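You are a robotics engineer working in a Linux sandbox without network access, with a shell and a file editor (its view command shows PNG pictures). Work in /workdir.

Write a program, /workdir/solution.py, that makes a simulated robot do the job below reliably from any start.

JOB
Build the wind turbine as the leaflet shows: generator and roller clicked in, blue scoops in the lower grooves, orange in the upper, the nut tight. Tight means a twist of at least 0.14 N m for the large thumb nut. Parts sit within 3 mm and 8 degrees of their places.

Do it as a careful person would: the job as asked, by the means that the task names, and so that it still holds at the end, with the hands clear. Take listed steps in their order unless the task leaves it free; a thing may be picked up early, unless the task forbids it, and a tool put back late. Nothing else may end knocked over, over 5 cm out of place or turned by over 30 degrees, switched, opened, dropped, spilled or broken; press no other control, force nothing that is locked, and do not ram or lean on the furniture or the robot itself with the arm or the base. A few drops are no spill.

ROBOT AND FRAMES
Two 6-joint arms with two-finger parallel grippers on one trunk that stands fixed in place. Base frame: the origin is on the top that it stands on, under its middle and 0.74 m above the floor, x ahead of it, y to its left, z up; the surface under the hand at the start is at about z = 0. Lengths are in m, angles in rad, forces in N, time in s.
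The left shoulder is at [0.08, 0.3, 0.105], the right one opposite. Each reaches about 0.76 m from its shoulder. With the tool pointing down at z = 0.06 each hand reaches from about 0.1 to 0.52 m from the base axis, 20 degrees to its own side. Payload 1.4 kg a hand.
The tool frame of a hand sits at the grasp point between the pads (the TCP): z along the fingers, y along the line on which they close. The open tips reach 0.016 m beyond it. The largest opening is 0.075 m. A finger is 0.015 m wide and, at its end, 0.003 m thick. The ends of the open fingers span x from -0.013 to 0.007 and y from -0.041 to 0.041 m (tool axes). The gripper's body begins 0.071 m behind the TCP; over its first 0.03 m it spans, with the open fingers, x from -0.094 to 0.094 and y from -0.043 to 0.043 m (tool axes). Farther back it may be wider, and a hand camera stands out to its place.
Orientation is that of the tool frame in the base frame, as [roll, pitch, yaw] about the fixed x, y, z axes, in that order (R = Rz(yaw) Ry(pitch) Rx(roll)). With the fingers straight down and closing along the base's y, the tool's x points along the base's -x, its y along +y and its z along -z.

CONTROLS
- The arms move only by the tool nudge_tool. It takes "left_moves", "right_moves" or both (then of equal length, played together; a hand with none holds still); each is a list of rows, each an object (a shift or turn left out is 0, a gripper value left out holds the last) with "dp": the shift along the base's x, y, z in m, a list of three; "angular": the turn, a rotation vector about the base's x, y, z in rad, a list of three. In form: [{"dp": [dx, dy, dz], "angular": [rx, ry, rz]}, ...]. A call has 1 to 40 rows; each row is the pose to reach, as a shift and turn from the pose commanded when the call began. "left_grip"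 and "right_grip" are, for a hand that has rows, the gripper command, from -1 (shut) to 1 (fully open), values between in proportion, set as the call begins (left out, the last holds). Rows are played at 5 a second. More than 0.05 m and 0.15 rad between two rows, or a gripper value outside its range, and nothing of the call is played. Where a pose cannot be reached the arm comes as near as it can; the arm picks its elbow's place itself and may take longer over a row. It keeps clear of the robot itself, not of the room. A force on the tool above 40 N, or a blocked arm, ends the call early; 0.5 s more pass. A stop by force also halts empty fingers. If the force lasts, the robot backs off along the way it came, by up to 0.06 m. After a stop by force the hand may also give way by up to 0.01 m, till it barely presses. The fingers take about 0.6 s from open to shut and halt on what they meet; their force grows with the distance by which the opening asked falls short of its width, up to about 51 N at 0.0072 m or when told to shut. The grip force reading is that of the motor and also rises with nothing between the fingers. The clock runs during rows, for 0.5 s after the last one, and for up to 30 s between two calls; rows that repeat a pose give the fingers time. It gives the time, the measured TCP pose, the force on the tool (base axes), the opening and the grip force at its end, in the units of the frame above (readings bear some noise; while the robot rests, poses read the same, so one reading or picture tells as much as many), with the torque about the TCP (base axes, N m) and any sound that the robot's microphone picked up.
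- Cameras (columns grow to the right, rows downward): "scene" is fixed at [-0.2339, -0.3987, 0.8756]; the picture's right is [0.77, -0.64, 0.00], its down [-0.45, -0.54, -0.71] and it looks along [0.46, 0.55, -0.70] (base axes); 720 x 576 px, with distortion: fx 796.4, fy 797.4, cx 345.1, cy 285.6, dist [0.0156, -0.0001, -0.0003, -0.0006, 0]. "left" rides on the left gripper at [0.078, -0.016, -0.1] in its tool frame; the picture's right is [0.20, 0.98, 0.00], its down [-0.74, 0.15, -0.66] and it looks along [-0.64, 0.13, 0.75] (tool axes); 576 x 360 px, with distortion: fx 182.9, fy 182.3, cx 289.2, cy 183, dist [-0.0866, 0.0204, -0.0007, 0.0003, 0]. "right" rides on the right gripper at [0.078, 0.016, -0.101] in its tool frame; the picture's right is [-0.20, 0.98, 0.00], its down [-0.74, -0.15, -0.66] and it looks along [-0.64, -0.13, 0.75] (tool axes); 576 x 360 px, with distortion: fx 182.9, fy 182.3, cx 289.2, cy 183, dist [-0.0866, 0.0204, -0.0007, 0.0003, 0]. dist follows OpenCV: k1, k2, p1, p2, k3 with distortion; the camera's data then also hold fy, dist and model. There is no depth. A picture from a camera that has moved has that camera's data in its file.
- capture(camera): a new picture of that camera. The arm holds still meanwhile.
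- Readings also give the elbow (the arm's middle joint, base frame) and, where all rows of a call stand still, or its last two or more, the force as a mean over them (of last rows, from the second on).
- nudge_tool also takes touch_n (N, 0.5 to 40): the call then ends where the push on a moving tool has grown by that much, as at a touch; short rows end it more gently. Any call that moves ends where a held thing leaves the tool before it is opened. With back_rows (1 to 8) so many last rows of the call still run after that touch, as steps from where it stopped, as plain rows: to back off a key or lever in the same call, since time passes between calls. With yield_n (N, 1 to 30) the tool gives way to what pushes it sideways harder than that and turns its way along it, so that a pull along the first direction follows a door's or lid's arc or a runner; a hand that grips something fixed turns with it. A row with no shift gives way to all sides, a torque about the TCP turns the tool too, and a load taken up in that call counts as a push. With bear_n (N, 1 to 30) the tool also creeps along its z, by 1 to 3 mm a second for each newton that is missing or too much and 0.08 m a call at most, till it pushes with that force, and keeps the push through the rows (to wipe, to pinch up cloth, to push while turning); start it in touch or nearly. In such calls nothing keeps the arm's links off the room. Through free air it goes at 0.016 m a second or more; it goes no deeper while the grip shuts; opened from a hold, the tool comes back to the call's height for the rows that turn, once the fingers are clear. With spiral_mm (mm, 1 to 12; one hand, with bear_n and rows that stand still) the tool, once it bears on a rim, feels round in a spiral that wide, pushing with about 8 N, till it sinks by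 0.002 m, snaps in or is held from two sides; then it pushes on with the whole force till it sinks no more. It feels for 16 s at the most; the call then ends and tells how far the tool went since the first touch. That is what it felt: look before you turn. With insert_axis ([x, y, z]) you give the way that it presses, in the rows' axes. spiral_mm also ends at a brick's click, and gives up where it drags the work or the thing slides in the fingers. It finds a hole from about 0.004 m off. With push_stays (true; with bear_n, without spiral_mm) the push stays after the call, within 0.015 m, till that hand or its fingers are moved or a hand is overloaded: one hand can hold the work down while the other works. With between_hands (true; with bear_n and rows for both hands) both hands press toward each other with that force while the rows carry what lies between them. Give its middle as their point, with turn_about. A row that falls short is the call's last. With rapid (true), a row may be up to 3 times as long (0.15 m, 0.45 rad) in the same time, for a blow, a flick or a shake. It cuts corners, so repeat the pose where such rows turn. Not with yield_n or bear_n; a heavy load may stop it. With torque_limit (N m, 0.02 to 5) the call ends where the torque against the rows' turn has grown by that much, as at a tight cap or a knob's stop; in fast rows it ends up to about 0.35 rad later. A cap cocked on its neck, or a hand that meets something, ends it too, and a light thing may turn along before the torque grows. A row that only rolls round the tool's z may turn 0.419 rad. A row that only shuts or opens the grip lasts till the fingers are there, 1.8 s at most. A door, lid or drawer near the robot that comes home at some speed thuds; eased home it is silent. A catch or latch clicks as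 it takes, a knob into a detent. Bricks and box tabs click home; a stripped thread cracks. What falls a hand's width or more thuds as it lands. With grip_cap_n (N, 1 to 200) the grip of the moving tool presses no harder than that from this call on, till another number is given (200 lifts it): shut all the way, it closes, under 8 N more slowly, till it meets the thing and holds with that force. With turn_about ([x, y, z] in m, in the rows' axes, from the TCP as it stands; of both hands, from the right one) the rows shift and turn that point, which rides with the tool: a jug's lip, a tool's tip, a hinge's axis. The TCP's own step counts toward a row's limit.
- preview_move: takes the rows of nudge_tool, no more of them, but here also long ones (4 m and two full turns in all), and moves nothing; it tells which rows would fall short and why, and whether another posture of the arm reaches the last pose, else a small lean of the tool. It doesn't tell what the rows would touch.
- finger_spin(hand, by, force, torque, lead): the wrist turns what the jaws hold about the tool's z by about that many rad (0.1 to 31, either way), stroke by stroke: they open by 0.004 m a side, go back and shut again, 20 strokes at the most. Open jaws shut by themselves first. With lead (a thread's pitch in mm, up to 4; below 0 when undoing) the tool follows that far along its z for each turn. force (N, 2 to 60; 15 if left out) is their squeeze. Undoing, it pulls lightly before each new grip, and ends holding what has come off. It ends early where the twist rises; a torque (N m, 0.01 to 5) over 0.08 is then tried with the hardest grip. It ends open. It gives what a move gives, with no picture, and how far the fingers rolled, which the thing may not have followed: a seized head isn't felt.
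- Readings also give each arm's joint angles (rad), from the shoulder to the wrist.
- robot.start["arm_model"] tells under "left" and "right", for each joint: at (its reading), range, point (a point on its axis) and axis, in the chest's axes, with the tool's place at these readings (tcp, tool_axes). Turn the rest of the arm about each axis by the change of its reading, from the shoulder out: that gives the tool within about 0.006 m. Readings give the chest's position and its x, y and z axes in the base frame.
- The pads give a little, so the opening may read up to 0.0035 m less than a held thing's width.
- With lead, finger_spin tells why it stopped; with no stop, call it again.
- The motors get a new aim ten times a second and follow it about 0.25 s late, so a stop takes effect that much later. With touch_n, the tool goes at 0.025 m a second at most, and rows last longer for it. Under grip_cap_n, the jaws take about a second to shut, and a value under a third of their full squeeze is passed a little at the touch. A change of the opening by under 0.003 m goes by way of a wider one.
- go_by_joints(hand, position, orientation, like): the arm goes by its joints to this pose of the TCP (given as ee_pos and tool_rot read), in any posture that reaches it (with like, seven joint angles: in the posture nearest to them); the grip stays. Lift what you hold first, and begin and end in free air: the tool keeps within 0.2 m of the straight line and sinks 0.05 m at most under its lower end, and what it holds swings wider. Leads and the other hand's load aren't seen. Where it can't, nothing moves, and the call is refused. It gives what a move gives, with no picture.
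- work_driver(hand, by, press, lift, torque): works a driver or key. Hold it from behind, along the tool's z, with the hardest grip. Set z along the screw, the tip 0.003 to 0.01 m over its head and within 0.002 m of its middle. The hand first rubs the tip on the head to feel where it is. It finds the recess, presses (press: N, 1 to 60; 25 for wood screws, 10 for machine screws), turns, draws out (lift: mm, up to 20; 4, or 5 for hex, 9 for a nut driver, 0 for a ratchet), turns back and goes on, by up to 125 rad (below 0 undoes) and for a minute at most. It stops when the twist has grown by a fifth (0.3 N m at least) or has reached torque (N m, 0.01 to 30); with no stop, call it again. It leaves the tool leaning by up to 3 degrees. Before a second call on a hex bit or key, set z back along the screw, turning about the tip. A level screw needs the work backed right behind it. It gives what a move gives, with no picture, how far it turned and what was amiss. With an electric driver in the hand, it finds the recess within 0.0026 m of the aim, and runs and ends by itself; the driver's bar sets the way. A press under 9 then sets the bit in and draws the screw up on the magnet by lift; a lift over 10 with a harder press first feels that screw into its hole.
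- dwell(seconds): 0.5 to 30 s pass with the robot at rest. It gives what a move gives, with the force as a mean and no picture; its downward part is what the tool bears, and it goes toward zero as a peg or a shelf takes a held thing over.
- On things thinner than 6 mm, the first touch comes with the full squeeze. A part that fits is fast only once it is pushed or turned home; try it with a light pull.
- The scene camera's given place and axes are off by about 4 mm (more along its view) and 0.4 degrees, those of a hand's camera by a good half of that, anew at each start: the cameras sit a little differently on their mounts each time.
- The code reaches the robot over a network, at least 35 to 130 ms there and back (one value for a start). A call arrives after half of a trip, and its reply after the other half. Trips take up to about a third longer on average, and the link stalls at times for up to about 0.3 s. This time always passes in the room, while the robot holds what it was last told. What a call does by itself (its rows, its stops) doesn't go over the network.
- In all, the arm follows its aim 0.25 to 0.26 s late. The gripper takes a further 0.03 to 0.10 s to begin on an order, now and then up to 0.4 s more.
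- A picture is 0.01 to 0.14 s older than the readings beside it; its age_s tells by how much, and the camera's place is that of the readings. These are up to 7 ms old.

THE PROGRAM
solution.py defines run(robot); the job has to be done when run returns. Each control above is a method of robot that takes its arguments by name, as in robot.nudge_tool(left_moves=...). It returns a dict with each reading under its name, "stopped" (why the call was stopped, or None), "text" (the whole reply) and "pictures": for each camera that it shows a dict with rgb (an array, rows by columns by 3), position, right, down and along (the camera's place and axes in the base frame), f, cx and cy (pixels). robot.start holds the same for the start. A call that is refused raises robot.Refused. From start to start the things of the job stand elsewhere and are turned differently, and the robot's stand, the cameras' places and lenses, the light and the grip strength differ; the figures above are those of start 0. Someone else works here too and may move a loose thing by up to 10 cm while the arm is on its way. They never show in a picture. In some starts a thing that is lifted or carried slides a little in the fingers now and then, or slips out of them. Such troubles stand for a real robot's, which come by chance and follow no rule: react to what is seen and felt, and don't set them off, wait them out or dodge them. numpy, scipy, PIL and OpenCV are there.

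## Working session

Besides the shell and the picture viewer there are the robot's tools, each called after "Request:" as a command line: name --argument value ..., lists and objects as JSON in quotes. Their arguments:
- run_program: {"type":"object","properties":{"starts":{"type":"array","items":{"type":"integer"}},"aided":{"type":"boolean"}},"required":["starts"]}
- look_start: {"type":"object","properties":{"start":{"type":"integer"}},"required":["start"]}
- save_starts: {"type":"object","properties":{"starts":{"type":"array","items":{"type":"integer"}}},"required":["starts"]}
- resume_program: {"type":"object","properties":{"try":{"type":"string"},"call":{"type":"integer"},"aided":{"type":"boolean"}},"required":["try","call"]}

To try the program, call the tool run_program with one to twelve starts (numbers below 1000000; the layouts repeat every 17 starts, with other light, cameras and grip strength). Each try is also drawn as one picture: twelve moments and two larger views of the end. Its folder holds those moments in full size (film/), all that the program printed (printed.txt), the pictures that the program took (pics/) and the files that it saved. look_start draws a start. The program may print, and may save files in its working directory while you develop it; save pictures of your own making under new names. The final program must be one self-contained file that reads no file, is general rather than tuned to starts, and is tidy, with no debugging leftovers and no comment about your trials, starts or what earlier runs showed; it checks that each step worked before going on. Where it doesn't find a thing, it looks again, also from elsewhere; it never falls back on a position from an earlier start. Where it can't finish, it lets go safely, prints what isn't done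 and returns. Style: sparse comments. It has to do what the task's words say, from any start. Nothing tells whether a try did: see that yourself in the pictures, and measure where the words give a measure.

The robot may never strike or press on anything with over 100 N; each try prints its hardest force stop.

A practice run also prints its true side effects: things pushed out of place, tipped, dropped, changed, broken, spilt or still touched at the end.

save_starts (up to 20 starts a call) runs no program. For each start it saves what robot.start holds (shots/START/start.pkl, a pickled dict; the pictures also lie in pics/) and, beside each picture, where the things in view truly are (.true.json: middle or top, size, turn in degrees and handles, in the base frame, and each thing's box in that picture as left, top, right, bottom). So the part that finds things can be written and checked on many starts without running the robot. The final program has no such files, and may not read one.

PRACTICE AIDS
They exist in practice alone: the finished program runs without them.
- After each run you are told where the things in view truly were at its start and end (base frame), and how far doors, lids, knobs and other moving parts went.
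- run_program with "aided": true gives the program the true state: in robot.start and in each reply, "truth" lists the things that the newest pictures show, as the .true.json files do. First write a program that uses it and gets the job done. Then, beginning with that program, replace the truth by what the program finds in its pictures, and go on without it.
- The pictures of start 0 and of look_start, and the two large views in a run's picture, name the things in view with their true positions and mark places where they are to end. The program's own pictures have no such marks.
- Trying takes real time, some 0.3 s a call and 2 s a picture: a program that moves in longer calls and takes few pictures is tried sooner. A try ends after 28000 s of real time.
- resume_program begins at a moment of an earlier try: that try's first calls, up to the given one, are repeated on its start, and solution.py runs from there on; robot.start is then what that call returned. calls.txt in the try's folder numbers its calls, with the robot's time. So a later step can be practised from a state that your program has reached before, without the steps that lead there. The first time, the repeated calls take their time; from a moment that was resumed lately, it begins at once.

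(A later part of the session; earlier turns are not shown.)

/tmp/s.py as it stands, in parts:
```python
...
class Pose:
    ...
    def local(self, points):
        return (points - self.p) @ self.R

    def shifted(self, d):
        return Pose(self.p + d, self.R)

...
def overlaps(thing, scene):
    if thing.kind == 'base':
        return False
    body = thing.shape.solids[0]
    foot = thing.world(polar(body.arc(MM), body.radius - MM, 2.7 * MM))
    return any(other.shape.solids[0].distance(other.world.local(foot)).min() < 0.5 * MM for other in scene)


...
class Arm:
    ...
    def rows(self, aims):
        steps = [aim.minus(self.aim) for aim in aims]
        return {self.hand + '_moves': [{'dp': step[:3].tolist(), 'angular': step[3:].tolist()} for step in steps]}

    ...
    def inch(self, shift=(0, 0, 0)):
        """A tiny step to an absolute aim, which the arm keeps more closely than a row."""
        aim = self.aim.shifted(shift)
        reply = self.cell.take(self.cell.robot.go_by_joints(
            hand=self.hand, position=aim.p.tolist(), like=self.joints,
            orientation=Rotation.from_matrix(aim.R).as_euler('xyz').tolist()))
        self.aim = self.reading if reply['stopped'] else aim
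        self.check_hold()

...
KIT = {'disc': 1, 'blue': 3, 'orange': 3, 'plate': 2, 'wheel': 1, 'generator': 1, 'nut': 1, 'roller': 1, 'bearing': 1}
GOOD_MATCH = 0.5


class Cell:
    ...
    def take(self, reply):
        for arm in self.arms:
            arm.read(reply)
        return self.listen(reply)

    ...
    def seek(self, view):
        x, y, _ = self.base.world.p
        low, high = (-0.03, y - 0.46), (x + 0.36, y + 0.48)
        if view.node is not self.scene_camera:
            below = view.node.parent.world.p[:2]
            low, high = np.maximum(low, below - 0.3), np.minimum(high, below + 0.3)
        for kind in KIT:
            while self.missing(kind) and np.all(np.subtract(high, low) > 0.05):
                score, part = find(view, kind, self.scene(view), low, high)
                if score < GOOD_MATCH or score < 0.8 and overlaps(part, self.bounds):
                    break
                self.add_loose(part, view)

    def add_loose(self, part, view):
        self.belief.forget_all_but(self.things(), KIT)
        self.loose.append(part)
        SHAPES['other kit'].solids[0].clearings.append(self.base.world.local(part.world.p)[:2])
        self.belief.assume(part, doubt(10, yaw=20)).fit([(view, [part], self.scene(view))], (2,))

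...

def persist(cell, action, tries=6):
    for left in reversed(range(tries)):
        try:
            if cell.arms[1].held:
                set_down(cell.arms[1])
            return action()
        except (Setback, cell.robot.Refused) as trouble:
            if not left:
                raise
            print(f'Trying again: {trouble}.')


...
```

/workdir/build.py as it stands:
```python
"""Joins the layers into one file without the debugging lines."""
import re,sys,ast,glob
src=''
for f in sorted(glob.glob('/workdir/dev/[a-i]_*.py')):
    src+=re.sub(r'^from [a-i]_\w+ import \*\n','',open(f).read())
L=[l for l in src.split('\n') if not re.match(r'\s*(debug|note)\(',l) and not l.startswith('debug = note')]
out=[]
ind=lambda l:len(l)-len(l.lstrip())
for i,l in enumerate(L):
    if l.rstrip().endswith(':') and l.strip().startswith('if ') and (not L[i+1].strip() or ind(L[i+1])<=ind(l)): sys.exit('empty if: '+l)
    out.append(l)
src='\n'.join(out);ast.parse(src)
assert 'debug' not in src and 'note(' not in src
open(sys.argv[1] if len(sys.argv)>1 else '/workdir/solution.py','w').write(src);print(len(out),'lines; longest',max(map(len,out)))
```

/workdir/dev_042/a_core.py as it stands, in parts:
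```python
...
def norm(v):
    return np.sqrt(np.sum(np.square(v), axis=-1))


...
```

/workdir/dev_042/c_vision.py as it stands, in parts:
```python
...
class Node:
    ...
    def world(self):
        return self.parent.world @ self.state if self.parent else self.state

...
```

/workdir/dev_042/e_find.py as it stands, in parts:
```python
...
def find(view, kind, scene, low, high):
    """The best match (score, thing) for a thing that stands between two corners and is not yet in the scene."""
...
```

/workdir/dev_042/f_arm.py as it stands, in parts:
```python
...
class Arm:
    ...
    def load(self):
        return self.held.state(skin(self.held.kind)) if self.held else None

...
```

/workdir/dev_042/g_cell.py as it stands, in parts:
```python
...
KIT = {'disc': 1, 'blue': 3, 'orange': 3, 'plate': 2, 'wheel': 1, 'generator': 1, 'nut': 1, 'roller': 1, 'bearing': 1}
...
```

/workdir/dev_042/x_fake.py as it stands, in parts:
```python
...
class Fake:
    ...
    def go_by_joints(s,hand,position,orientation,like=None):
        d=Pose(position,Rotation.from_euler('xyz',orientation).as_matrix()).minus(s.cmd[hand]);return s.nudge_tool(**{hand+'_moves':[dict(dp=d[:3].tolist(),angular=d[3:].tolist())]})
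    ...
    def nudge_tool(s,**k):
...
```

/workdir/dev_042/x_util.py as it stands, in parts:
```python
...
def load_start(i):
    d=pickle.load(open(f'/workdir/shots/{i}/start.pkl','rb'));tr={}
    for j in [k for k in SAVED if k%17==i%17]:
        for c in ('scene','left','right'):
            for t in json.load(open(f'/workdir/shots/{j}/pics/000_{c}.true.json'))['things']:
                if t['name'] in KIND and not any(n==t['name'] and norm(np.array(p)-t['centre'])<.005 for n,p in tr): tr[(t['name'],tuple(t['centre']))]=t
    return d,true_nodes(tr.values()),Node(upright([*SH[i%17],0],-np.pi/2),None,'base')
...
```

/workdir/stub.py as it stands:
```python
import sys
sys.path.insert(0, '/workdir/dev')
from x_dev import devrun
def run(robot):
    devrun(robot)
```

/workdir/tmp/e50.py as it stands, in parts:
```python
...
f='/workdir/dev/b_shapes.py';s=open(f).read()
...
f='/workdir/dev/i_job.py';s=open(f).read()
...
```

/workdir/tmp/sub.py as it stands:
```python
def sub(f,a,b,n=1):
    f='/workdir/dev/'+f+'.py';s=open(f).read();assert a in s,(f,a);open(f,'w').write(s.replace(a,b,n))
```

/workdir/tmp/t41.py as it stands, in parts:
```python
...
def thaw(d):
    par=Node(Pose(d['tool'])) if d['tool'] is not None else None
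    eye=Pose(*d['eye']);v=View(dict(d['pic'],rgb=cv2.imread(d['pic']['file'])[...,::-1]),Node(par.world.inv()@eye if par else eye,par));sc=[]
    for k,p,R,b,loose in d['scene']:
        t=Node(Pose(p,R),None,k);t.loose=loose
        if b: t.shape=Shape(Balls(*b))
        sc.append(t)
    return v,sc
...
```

View /workdir/tmp/a.png

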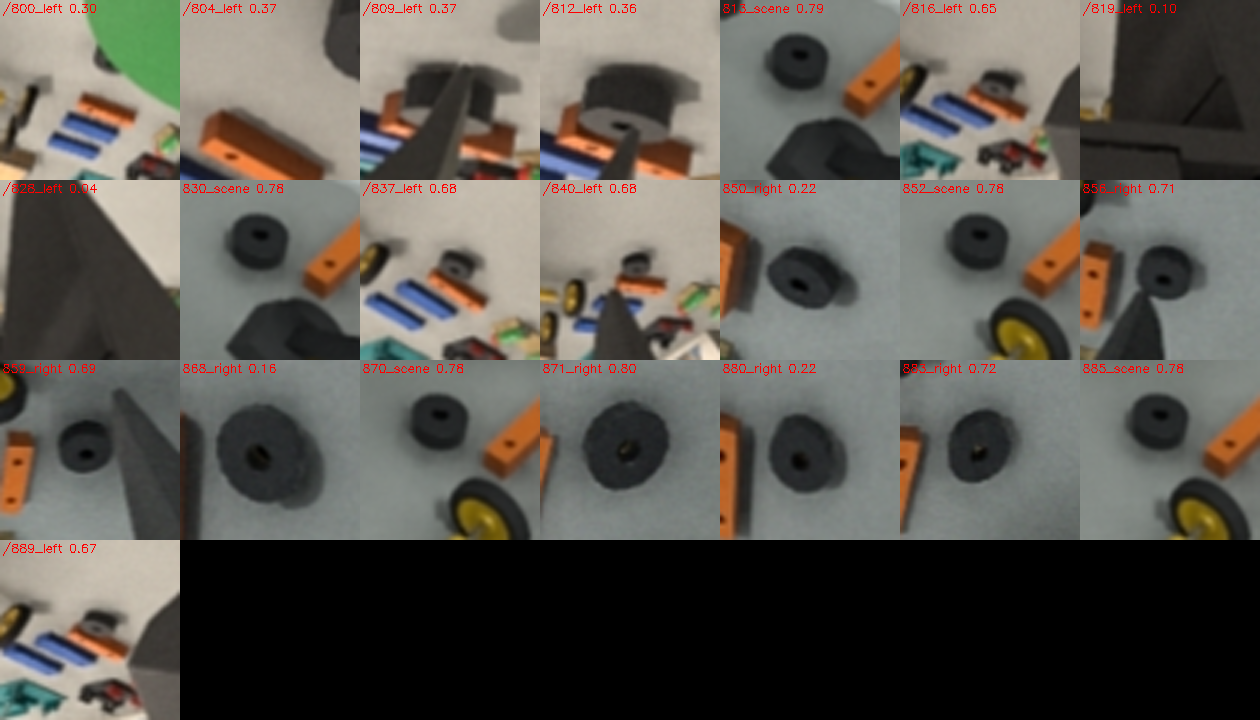

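```bash
cd /workdir && cat tmp/t41.py; echo ------; cat tmp/t44.py; echo -----; cat tmp/par.sh; nproc; ls runs | tail -50 | tr '\n' ' '
```

```text
import sys,os;sys.path.insert(0,'/workdir/dev');os.chdir('/workdir/tmp/f')
from x_dev import *
import glob
def thaw(d):
    par=Node(Pose(d['tool'])) if d['tool'] is not None else None
    eye=Pose(*d['eye']);v=View(dict(d['pic'],rgb=cv2.imread(d['pic']['file'])[...,::-1]),Node(par.world.inv()@eye if par else eye,par));sc=[]
    for k,p,R,b,loose in d['scene']:
        t=Node(Pose(p,R),None,k);t.loose=loose
        if b: t.shape=Shape(Balls(*b))
        sc.append(t)
    return v,sc
def bounds(d,sc):
    base=[t for t in sc if t.kind=='base'][0]
    low, high = (-0.03, base.world.p[1] - 0.45), (0.75, base.world.p[1] + 0.48)
    if d['tool'] is not None: low, high = np.maximum(low, d['tool'][:2] - 0.3), np.minimum(high, d['tool'][:2] + 0.3)
    return low,high
if __name__=='__main__':
  kind=os.environ.get('K','bearing')
  for i in sys.argv[1:]:
    D=pickle.load(open(f'/workdir/tmp/views/036_start{i}.pkl','rb'));tp=[p for p in load_start(int(i))[1] if p.kind==kind][0].world.p
    res={'s':[],'h':[]};fp=[]
    for d in D:
        v,sc=thaw(d);low,high=bounds(d,sc);own=[t for t in sc if t.kind==kind]
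        if own and not own[0].loose: break
        p=own[0].world.p if own else tp+d['gauge'];sc=[t for t in sc if t.kind!=kind]
        vis=in_sight(v,sc,p+polar(np.arange(8.),.009,.009)).mean()>.7 and np.all(p[:2]>low) and np.all(p[:2]<high)
        s,t=find(v,kind,sc,low,high)
        ok=t is not None and norm(t.world.p-p)<.005
        if vis or ok: res['s' if d['cam']=='scene' else 'h'].append(f'{min(int(s*10),9)}' if ok else '-')
        if not ok and s>.3: fp.append((d['n'],d['cam'][0],round(s,2),*(t.world.p[:2]*1e3).round().tolist()))
    print(i,'scene',''.join(res['s']),'hand',''.join(res['h']),fp,flush=True)
------
import sys;sys.path.insert(0,'/workdir/tmp')
from t41 import *
for i in sys.argv[1:]:
    D=pickle.load(open(f'/workdir/tmp/views/036_start{i}.pkl','rb'));TP=load_start(int(i))[1];fp=[]
    if i=='10':
        v,sc=thaw([d for d in D if d['n']==159][0]);print('phantom at pixel',2*v.project(np.array([.715,.588,.008])))
    for d in D[3::3]:
        v,sc=thaw(d);low,high=bounds(d,sc)
        for kind in KIT:
            s,t=find(v,kind,sc,low,high)
            if s>.3 and not any(p.kind==kind and norm(p.world.p+d['gauge']-t.world.p)<.012 for p in TP): fp.append((kind[:3],d['n'],d['cam'][0],round(float(s),2),*(t.world.p[:2]*1e3).round().astype(int).tolist()))
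    print(i,fp,flush=True)
-----
(timeout 570 python3 /workdir/tmp/$1 1 3 7 8 9 10 > /workdir/tmp/o1.txt 2>&1 & timeout 570 python3 /workdir/tmp/$1 11 12 13 14 15 16 > /workdir/tmp/o2.txt 2>&1; wait); cat /workdir/tmp/o1.txt /workdir/tmp/o2.txt | sed 's/np.float64//g'
2
029_start4 030_start2 031_start2 032_start2 033_start2 034_start2 035_start1 035_start4 035_start5 035_start6 036_start1 036_start10 036_start11 036_start12 036_start13 036_start14 036_start15 036_start16 036_start3 036_start7 036_start8 036_start9 037_start0 037_start10 037_start13 037_start15 037_start2 037_start21 037_start22 037_start26 037_start3 037_start31 037_start33 037_start8 038_start26 039_start3 040_start2 041_start26 042_start102 042_start103 042_start106 042_start107 042_start108 042_start109 042_start111 042_start112 042_start113 042_start114 042_start116 042_start118 
```

```bash
cd /workdir && cat > tmp/t52.py <<'EOF'
import sys;sys.path.insert(0,'/workdir/tmp')
from t41 import *
for i in sys.argv[1:]:
    D=pickle.load(open(f'/workdir/tmp/views/036_start{i}.pkl','rb'));TP=load_start(int(i))[1];fp=[]
    for d in D[1::4]+[d for d in D if d['cam']=='right']:
        v,sc=thaw(d);base=[t for t in sc if t.kind=='base'][0];x,y,_=base.world.p
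        low,high=np.array((x-.2,y-.46)),np.array((x+.36,y-.32))
        if d['tool'] is not None: low, high = np.maximum(low, d['tool'][:2] - 0.3), np.minimum(high, d['tool'][:2] + 0.3)
        if np.any(high-low<.02): continue
        for kind in KIT:
            s,t=find(v,kind,sc,low,high)
            if s>.3 and not any(p.kind==kind and norm(p.world.p+d['gauge']-t.world.p)<.012 for p in TP): fp.append((kind[:3],d['n'],d['cam'][0],round(float(s),2),*((t.world.p-base.world.p)[:2]*1e3).round().astype(int).tolist()))
    print(i,sorted(fp,key=lambda f:-f[3])[:6],flush=True)
EOF
time bash tmp/par.sh t52.py
```

```text
1 [('rol', 253, 'l', 0.71, 149, -485), ('rol', 55, 'l', 0.43, 142, -477), ('whe', 253, 'l', 0.35, -57, -452), ('nut', 110, 'l', 0.34, 109, -371), ('blu', 7, 's', 0.31, 40, -450), ('blu', 20, 's', 0.31, 42, -431)]
3 [('rol', 40, 'r', 0.36, 134, -482), ('blu', 33, 's', 0.32, 40, -450), ('blu', 43, 's', 0.32, 38, -431)]
7 [('blu', 7, 's', 0.46, 46, -432), ('blu', 165, 's', 0.44, 45, -431), ('ora', 165, 's', 0.44, 45, -391), ('ora', 20, 's', 0.43, 46, -391), ('blu', 32, 's', 0.43, 45, -431), ('blu', 69, 's', 0.43, 46, -431)]
8 [('rol', 107, 'l', 0.4, 151, -510), ('nut', 107, 'l', 0.33, 127, -454)]
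9 [('rol', 83, 's', 0.49, 162, -456), ('rol', 93, 'r', 0.49, 173, -479), ('rol', 90, 'r', 0.43, 171, -476), ('rol', 90, 'r', 0.43, 171, -476), ('rol', 197, 's', 0.39, 163, -455), ('rol', 101, 'r', 0.36, 165, -468)]
10 []
11 [('nut', 248, 'l', 0.4, 62, -356), ('whe', 62, 'l', 0.34, -51, -457)]
12 [('rol', 33, 'l', 0.42, 136, -477), ('rol', 85, 'l', 0.38, 152, -484), ('rol', 187, 's', 0.3, 176, -370)]
13 [('rol', 55, 'l', 0.43, 141, -468), ('rol', 20, 's', 0.39, 178, -370), ('ora', 96, 's', 0.38, 41, -390), ('ora', 142, 's', 0.37, 41, -390), ('ora', 33, 's', 0.36, 41, -390), ('rol', 7, 's', 0.35, 178, -370)]
14 [('rol', 170, 'l', 0.58, 136, -516)]
15 [('rol', 229, 'l', 0.59, 168, -474), ('nut', 229, 'l', 0.53, 158, -459), ('rol', 55, 'l', 0.5, 144, -467), ('rol', 113, 'l', 0.4, 163, -514), ('rol', 182, 's', 0.38, 177, -372), ('rol', 7, 's', 0.36, 176, -372)]
16 [('rol', 13, 'l', 0.33, 143, -466)]
real	2m23.620s
user	4m4.124s
sys	0m0.697s
```

```bash
cd /workdir && grep -n -v -E "s (nudge_tool|go_by_joints|capture|preview_move)$" runs/042_start106/calls.txt | head; cat runs/042_start106/printed.txt; python3 - <<'EOF'
import re
for r in ('042_start106','042_start113'):
    L=[l.split() for l in open(f'/workdir/runs/{r}/calls.txt')]
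    s=''.join({'nud':'n','go_':'g','cap':'c','pre':f'\n{l[0]}P'}[l[3][:3]] for l in L)
    print(r,re.sub('g{3,}',lambda m:f'g{len(m[0])}',s))
EOF
time bash tmp/par.sh t44.py
```

```text
Trying again: it found no way there; nothing moved.
042_start106 ngngcncnccnccnccnnncc
22Pnncg5nncnccncg15nnccnnccnccnnncc
70Pnncg4nncnccnggnccng6nncnnncc
105Pnncg4nncnccncg17nnccnncc
146Pnncggnncnccncg16nnnccnncc
185Pnncg5nncnccncg16nnnccnnncc
228Pnncg4nncnccncg15ng7nnccnncc
275Pnncg4nncncccncg15nnncccnncc
317Pnncg5nncnccng6nncnncc
346Pnncg4nncncccncg18nnncccnncc
391Pnncg4nncnccng6nncnncc
419Pnncg4nncncccncg16nnncccnnncc
463Pnncg4nncnccncg15ng7nnccnncc
510Pnncg7nncncccncng7nncg17nnncccnncc
568Pnncg4nncncccncg17nnncccnnncc
613Pnncg4nncnccng8nncnnncc
644Pnncg4nncncccncg18nnncccnncc
689Pnncg4nncnccncg16ng6nnccnncc
736Pnncg5nncnccncg16nnnncnnnnnnnnnnnnnnnnnnnncnnnnnnnnnnnnnnnnnnnncnnnnnnnnnnnnnnnnnnnncnnnnnnnnnnnnnnnnnnnncnnnnnnnncnnnnnnnnnnccn
042_start113 ngngcncnccnccnccnnncc
22Pnncg5nncnccncg15nnccnncc
62Pnncg4nncnccncg16nnccnncc
102Pnncg4nncnccncg9nncg9nncg11nncg14nncg7nncg13nncg6nncng10nncg7nncng12nncg12nncg7nnccng6nncnncc
288Pnncg6nncnccncg16nnnccnncc
331Pnncggnncnccncg16nnnccnnncc
371Pnncg3nncnccncg15ng6nnccnncc
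416Pnncg6nncncccncg16nnncccnncc
461Pnncg3nnnncc
474Pnncg6nncncccncg18nnncccnncc
521Pnncg5nncnccng7nncnncc
551Pnncg4nncnncccncng19nnncccnnncc
600Pnncggnncnnccncg15ng4nnccnncc
643Pnncg4nncncccncg17nnncccnncc
687Pnncg3nncncccncg17nnncccnncc
730Pnncg3nncnnccng7nncnncc
759Pnncg5nncncccncg16nnncccnncc
803Pnncgnncnccncg16ng5nnccnncc
846Pnncg4nncnccncg15nnnncnnnnnnnnnnnnnnnnnnnncnnnnnnnnnnnnnnnnnnnncnnnnnnnnnnnnnnnnnnnncnnnnnnnnnnnnnnnnnnnncnnnnnnnnnnnnnnnnnnnncnnnnnnnnnnnnnnnnnnnncnnnnnnnnnnnnnnnnnnnncnnnnnnnnnnnnnnnnnnnncnnnnnnnnnnnnnnnnnnnncnnnnnnnnnnnnnnnnnnnncnnnnnnnnnnnnnnnnnnnncnnnnnnnnnnnnnnnnnnnncnnnnnnnnnccn
1 [('blu', 15, 's', 0.31, 388, -271), ('blu', 20, 's', 0.3, 389, -271), ('blu', 56, 's', 0.32, 388, -270), ('nut', 67, 'l', 0.36, 203, -31), ('pla', 166, 'l', 0.52, 327, -165), ('whe', 253, 'l', 0.35, 291, -272), ('rol', 253, 'l', 0.71, 497, -305)]
3 [('blu', 25, 's', 0.32, 332, -422), ('blu', 43, 's', 0.32, 334, -403), ('blu', 68, 'l', 0.45, 236, -153), ('nut', 142, 'l', 0.32, 378, -247), ('nut', 183, 'l', 0.34, 377, -246), ('nut', 206, 'l', 0.35, 377, -245), ('nut', 222, 'l', 0.33, 377, -248), ('nut', 253, 'l', 0.37, 376, -247)]
7 [('blu', 15, 's', 0.45, 388, -306), ('ora', 15, 's', 0.38, 388, -265), ('rol', 15, 's', 0.38, 524, -245), ('blu', 20, 's', 0.43, 387, -305), ('ora', 20, 's', 0.44, 388, -264), ('rol', 20, 's', 0.37, 522, -244), ('blu', 122, 'l', 0.65, 147, -181), ('rol', 234, 'l', 0.34, 514, -342), ('nut', 242, 'l', 0.31, 509, -244), ('rol', 242, 'l', 0.35, 514, -341)]
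8 [('gen', 163, 'l', 0.34, 394, -269), ('nut', 163, 'l', 0.35, 36, 83), ('blu', 173, 'l', 0.41, 236, 21), ('ora', 173, 'l', 0.59, 257, 87), ('nut', 173, 'l', 0.3, 47, 72), ('nut', 246, 'l', 0.48, 401, -128), ('nut', 256, 'l', 0.3, 465, -140)]
9 [('rol', 83, 's', 0.5, 483, -385), ('rol', 93, 'r', 0.49, 524, -408), ('rol', 104, 's', 0.39, 483, -385), ('nut', 133, 'l', 0.32, 265, -164), ('rol', 162, 's', 0.33, 514, -383), ('nut', 172, 'l', 0.33, 376, -168), ('blu', 196, 'l', 0.36, 373, -150), ('rol', 201, 's', 0.39, 514, -384), ('nut', 212, 'l', 0.43, 429, -153), ('nut', 235, 'l', 0.33, 373, -161), ('rol', 240, 's', 0.33, 514, -383)]
phantom at pixel [952.93 175.54]
10 [('ora', 10, 'l', 0.58, 263, -198), ('ora', 102, 'l', 0.44, 357, -145), ('nut', 102, 'l', 0.41, 421, -334), ('rol', 102, 'l', 0.72, 441, -370), ('whe', 108, 'l', 0.39, 225, -333), ('nut', 160, 'l', 0.3, 388, -148)]
11 [('whe', 62, 'l', 0.39, 287, -280)]
12 [('rol', 15, 's', 0.31, 518, -198), ('rol', 25, 'l', 0.4, 477, -303), ('nut', 62, 'l', 0.33, 30, 66), ('nut', 102, 'l', 0.41, 211, -66), ('nut', 128, 'l', 0.4, 208, -75), ('nut', 186, 'l', 0.45, 496, 50)]
13 [('blu', 15, 's', 0.3, 393, -250), ('ora', 15, 's', 0.38, 393, -209), ('rol', 15, 's', 0.34, 529, -189), ('ora', 20, 's', 0.35, 393, -209), ('rol', 20, 's', 0.34, 529, -189), ('ora', 56, 's', 0.38, 393, -209), ('rol', 56, 's', 0.35, 529, -189), ('blu', 100, 's', 0.31, 393, -250), ('ora', 100, 's', 0.36, 393, -209), ('rol', 100, 's', 0.34, 529, -189), ('ora', 140, 'r', 0.32, 389, -192), ('rol', 140, 'r', 0.3, 482, -235)]
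14 []
15 [('nut', 10, 'l', 0.31, 470, -89), ('rol', 15, 's', 0.39, 519, -91), ('rol', 20, 's', 0.36, 519, -91), ('rol', 103, 's', 0.38, 520, -91), ('rol', 142, 's', 0.35, 522, -90), ('rol', 182, 's', 0.34, 522, -90), ('rol', 230, 's', 0.39, 522, -91)]
16 [('blu', 236, 'l', 0.41, 415, 313)]
real	6m8.863s
user	11m38.055s
sys	0m23.177s
```

```bash
cd /workdir && cat > tmp/e52.py <<'EOF'
from sub import sub
sub('g_cell','''GOOD_MATCH = 0.5
''','')
sub('g_cell','''                if score < GOOD_MATCH or score < 0.8 and overlaps(part, self.bounds):
                    break
                self.add_loose(part, view)
''','''                if not part or score < self.least_score(part):
                    break
                self.add_loose(part, view)

    def least_score(self, part):
        """A match has to be the better the deeper it lies among the parts of the other kit."""
        return np.interp(self.base.world.local(part.world.p)[0], (0.33, 0.45), (0.5, 0.8))
''')
sub('f_arm','''        aim = self.aim.shifted(shift)
        reply = self.cell.take(self.cell.robot.go_by_joints(
            hand=self.hand, position=aim.p.tolist(), like=self.joints,
            orientation=Rotation.from_matrix(aim.R).as_euler('xyz').tolist()))
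        self.aim = self.reading if reply['stopped'] else aim
''','''        robot, aim = self.cell.robot, self.aim.shifted(shift)
        try:
            reply = robot.go_by_joints(hand=self.hand, position=aim.p.tolist(), like=self.joints,
                                       orientation=Rotation.from_matrix(aim.R).as_euler('xyz').tolist())
        except robot.Refused:
            reply = robot.nudge_tool(**self.rows([aim]))
        self.cell.take(reply)
        self.aim = self.reading if reply['stopped'] else aim
''')
sub('i_job','''def persist(cell, action, tries=6):
''','''def persist(cell, action, tries=6):
    for arm in cell.arms:
        arm.shunned.clear()
''')
EOF
PYTHONPATH=tmp python3 tmp/e52.py; python3 build.py /tmp/s.py; cp stub.py solution.py
```

```text
1968 lines; longest 120
```

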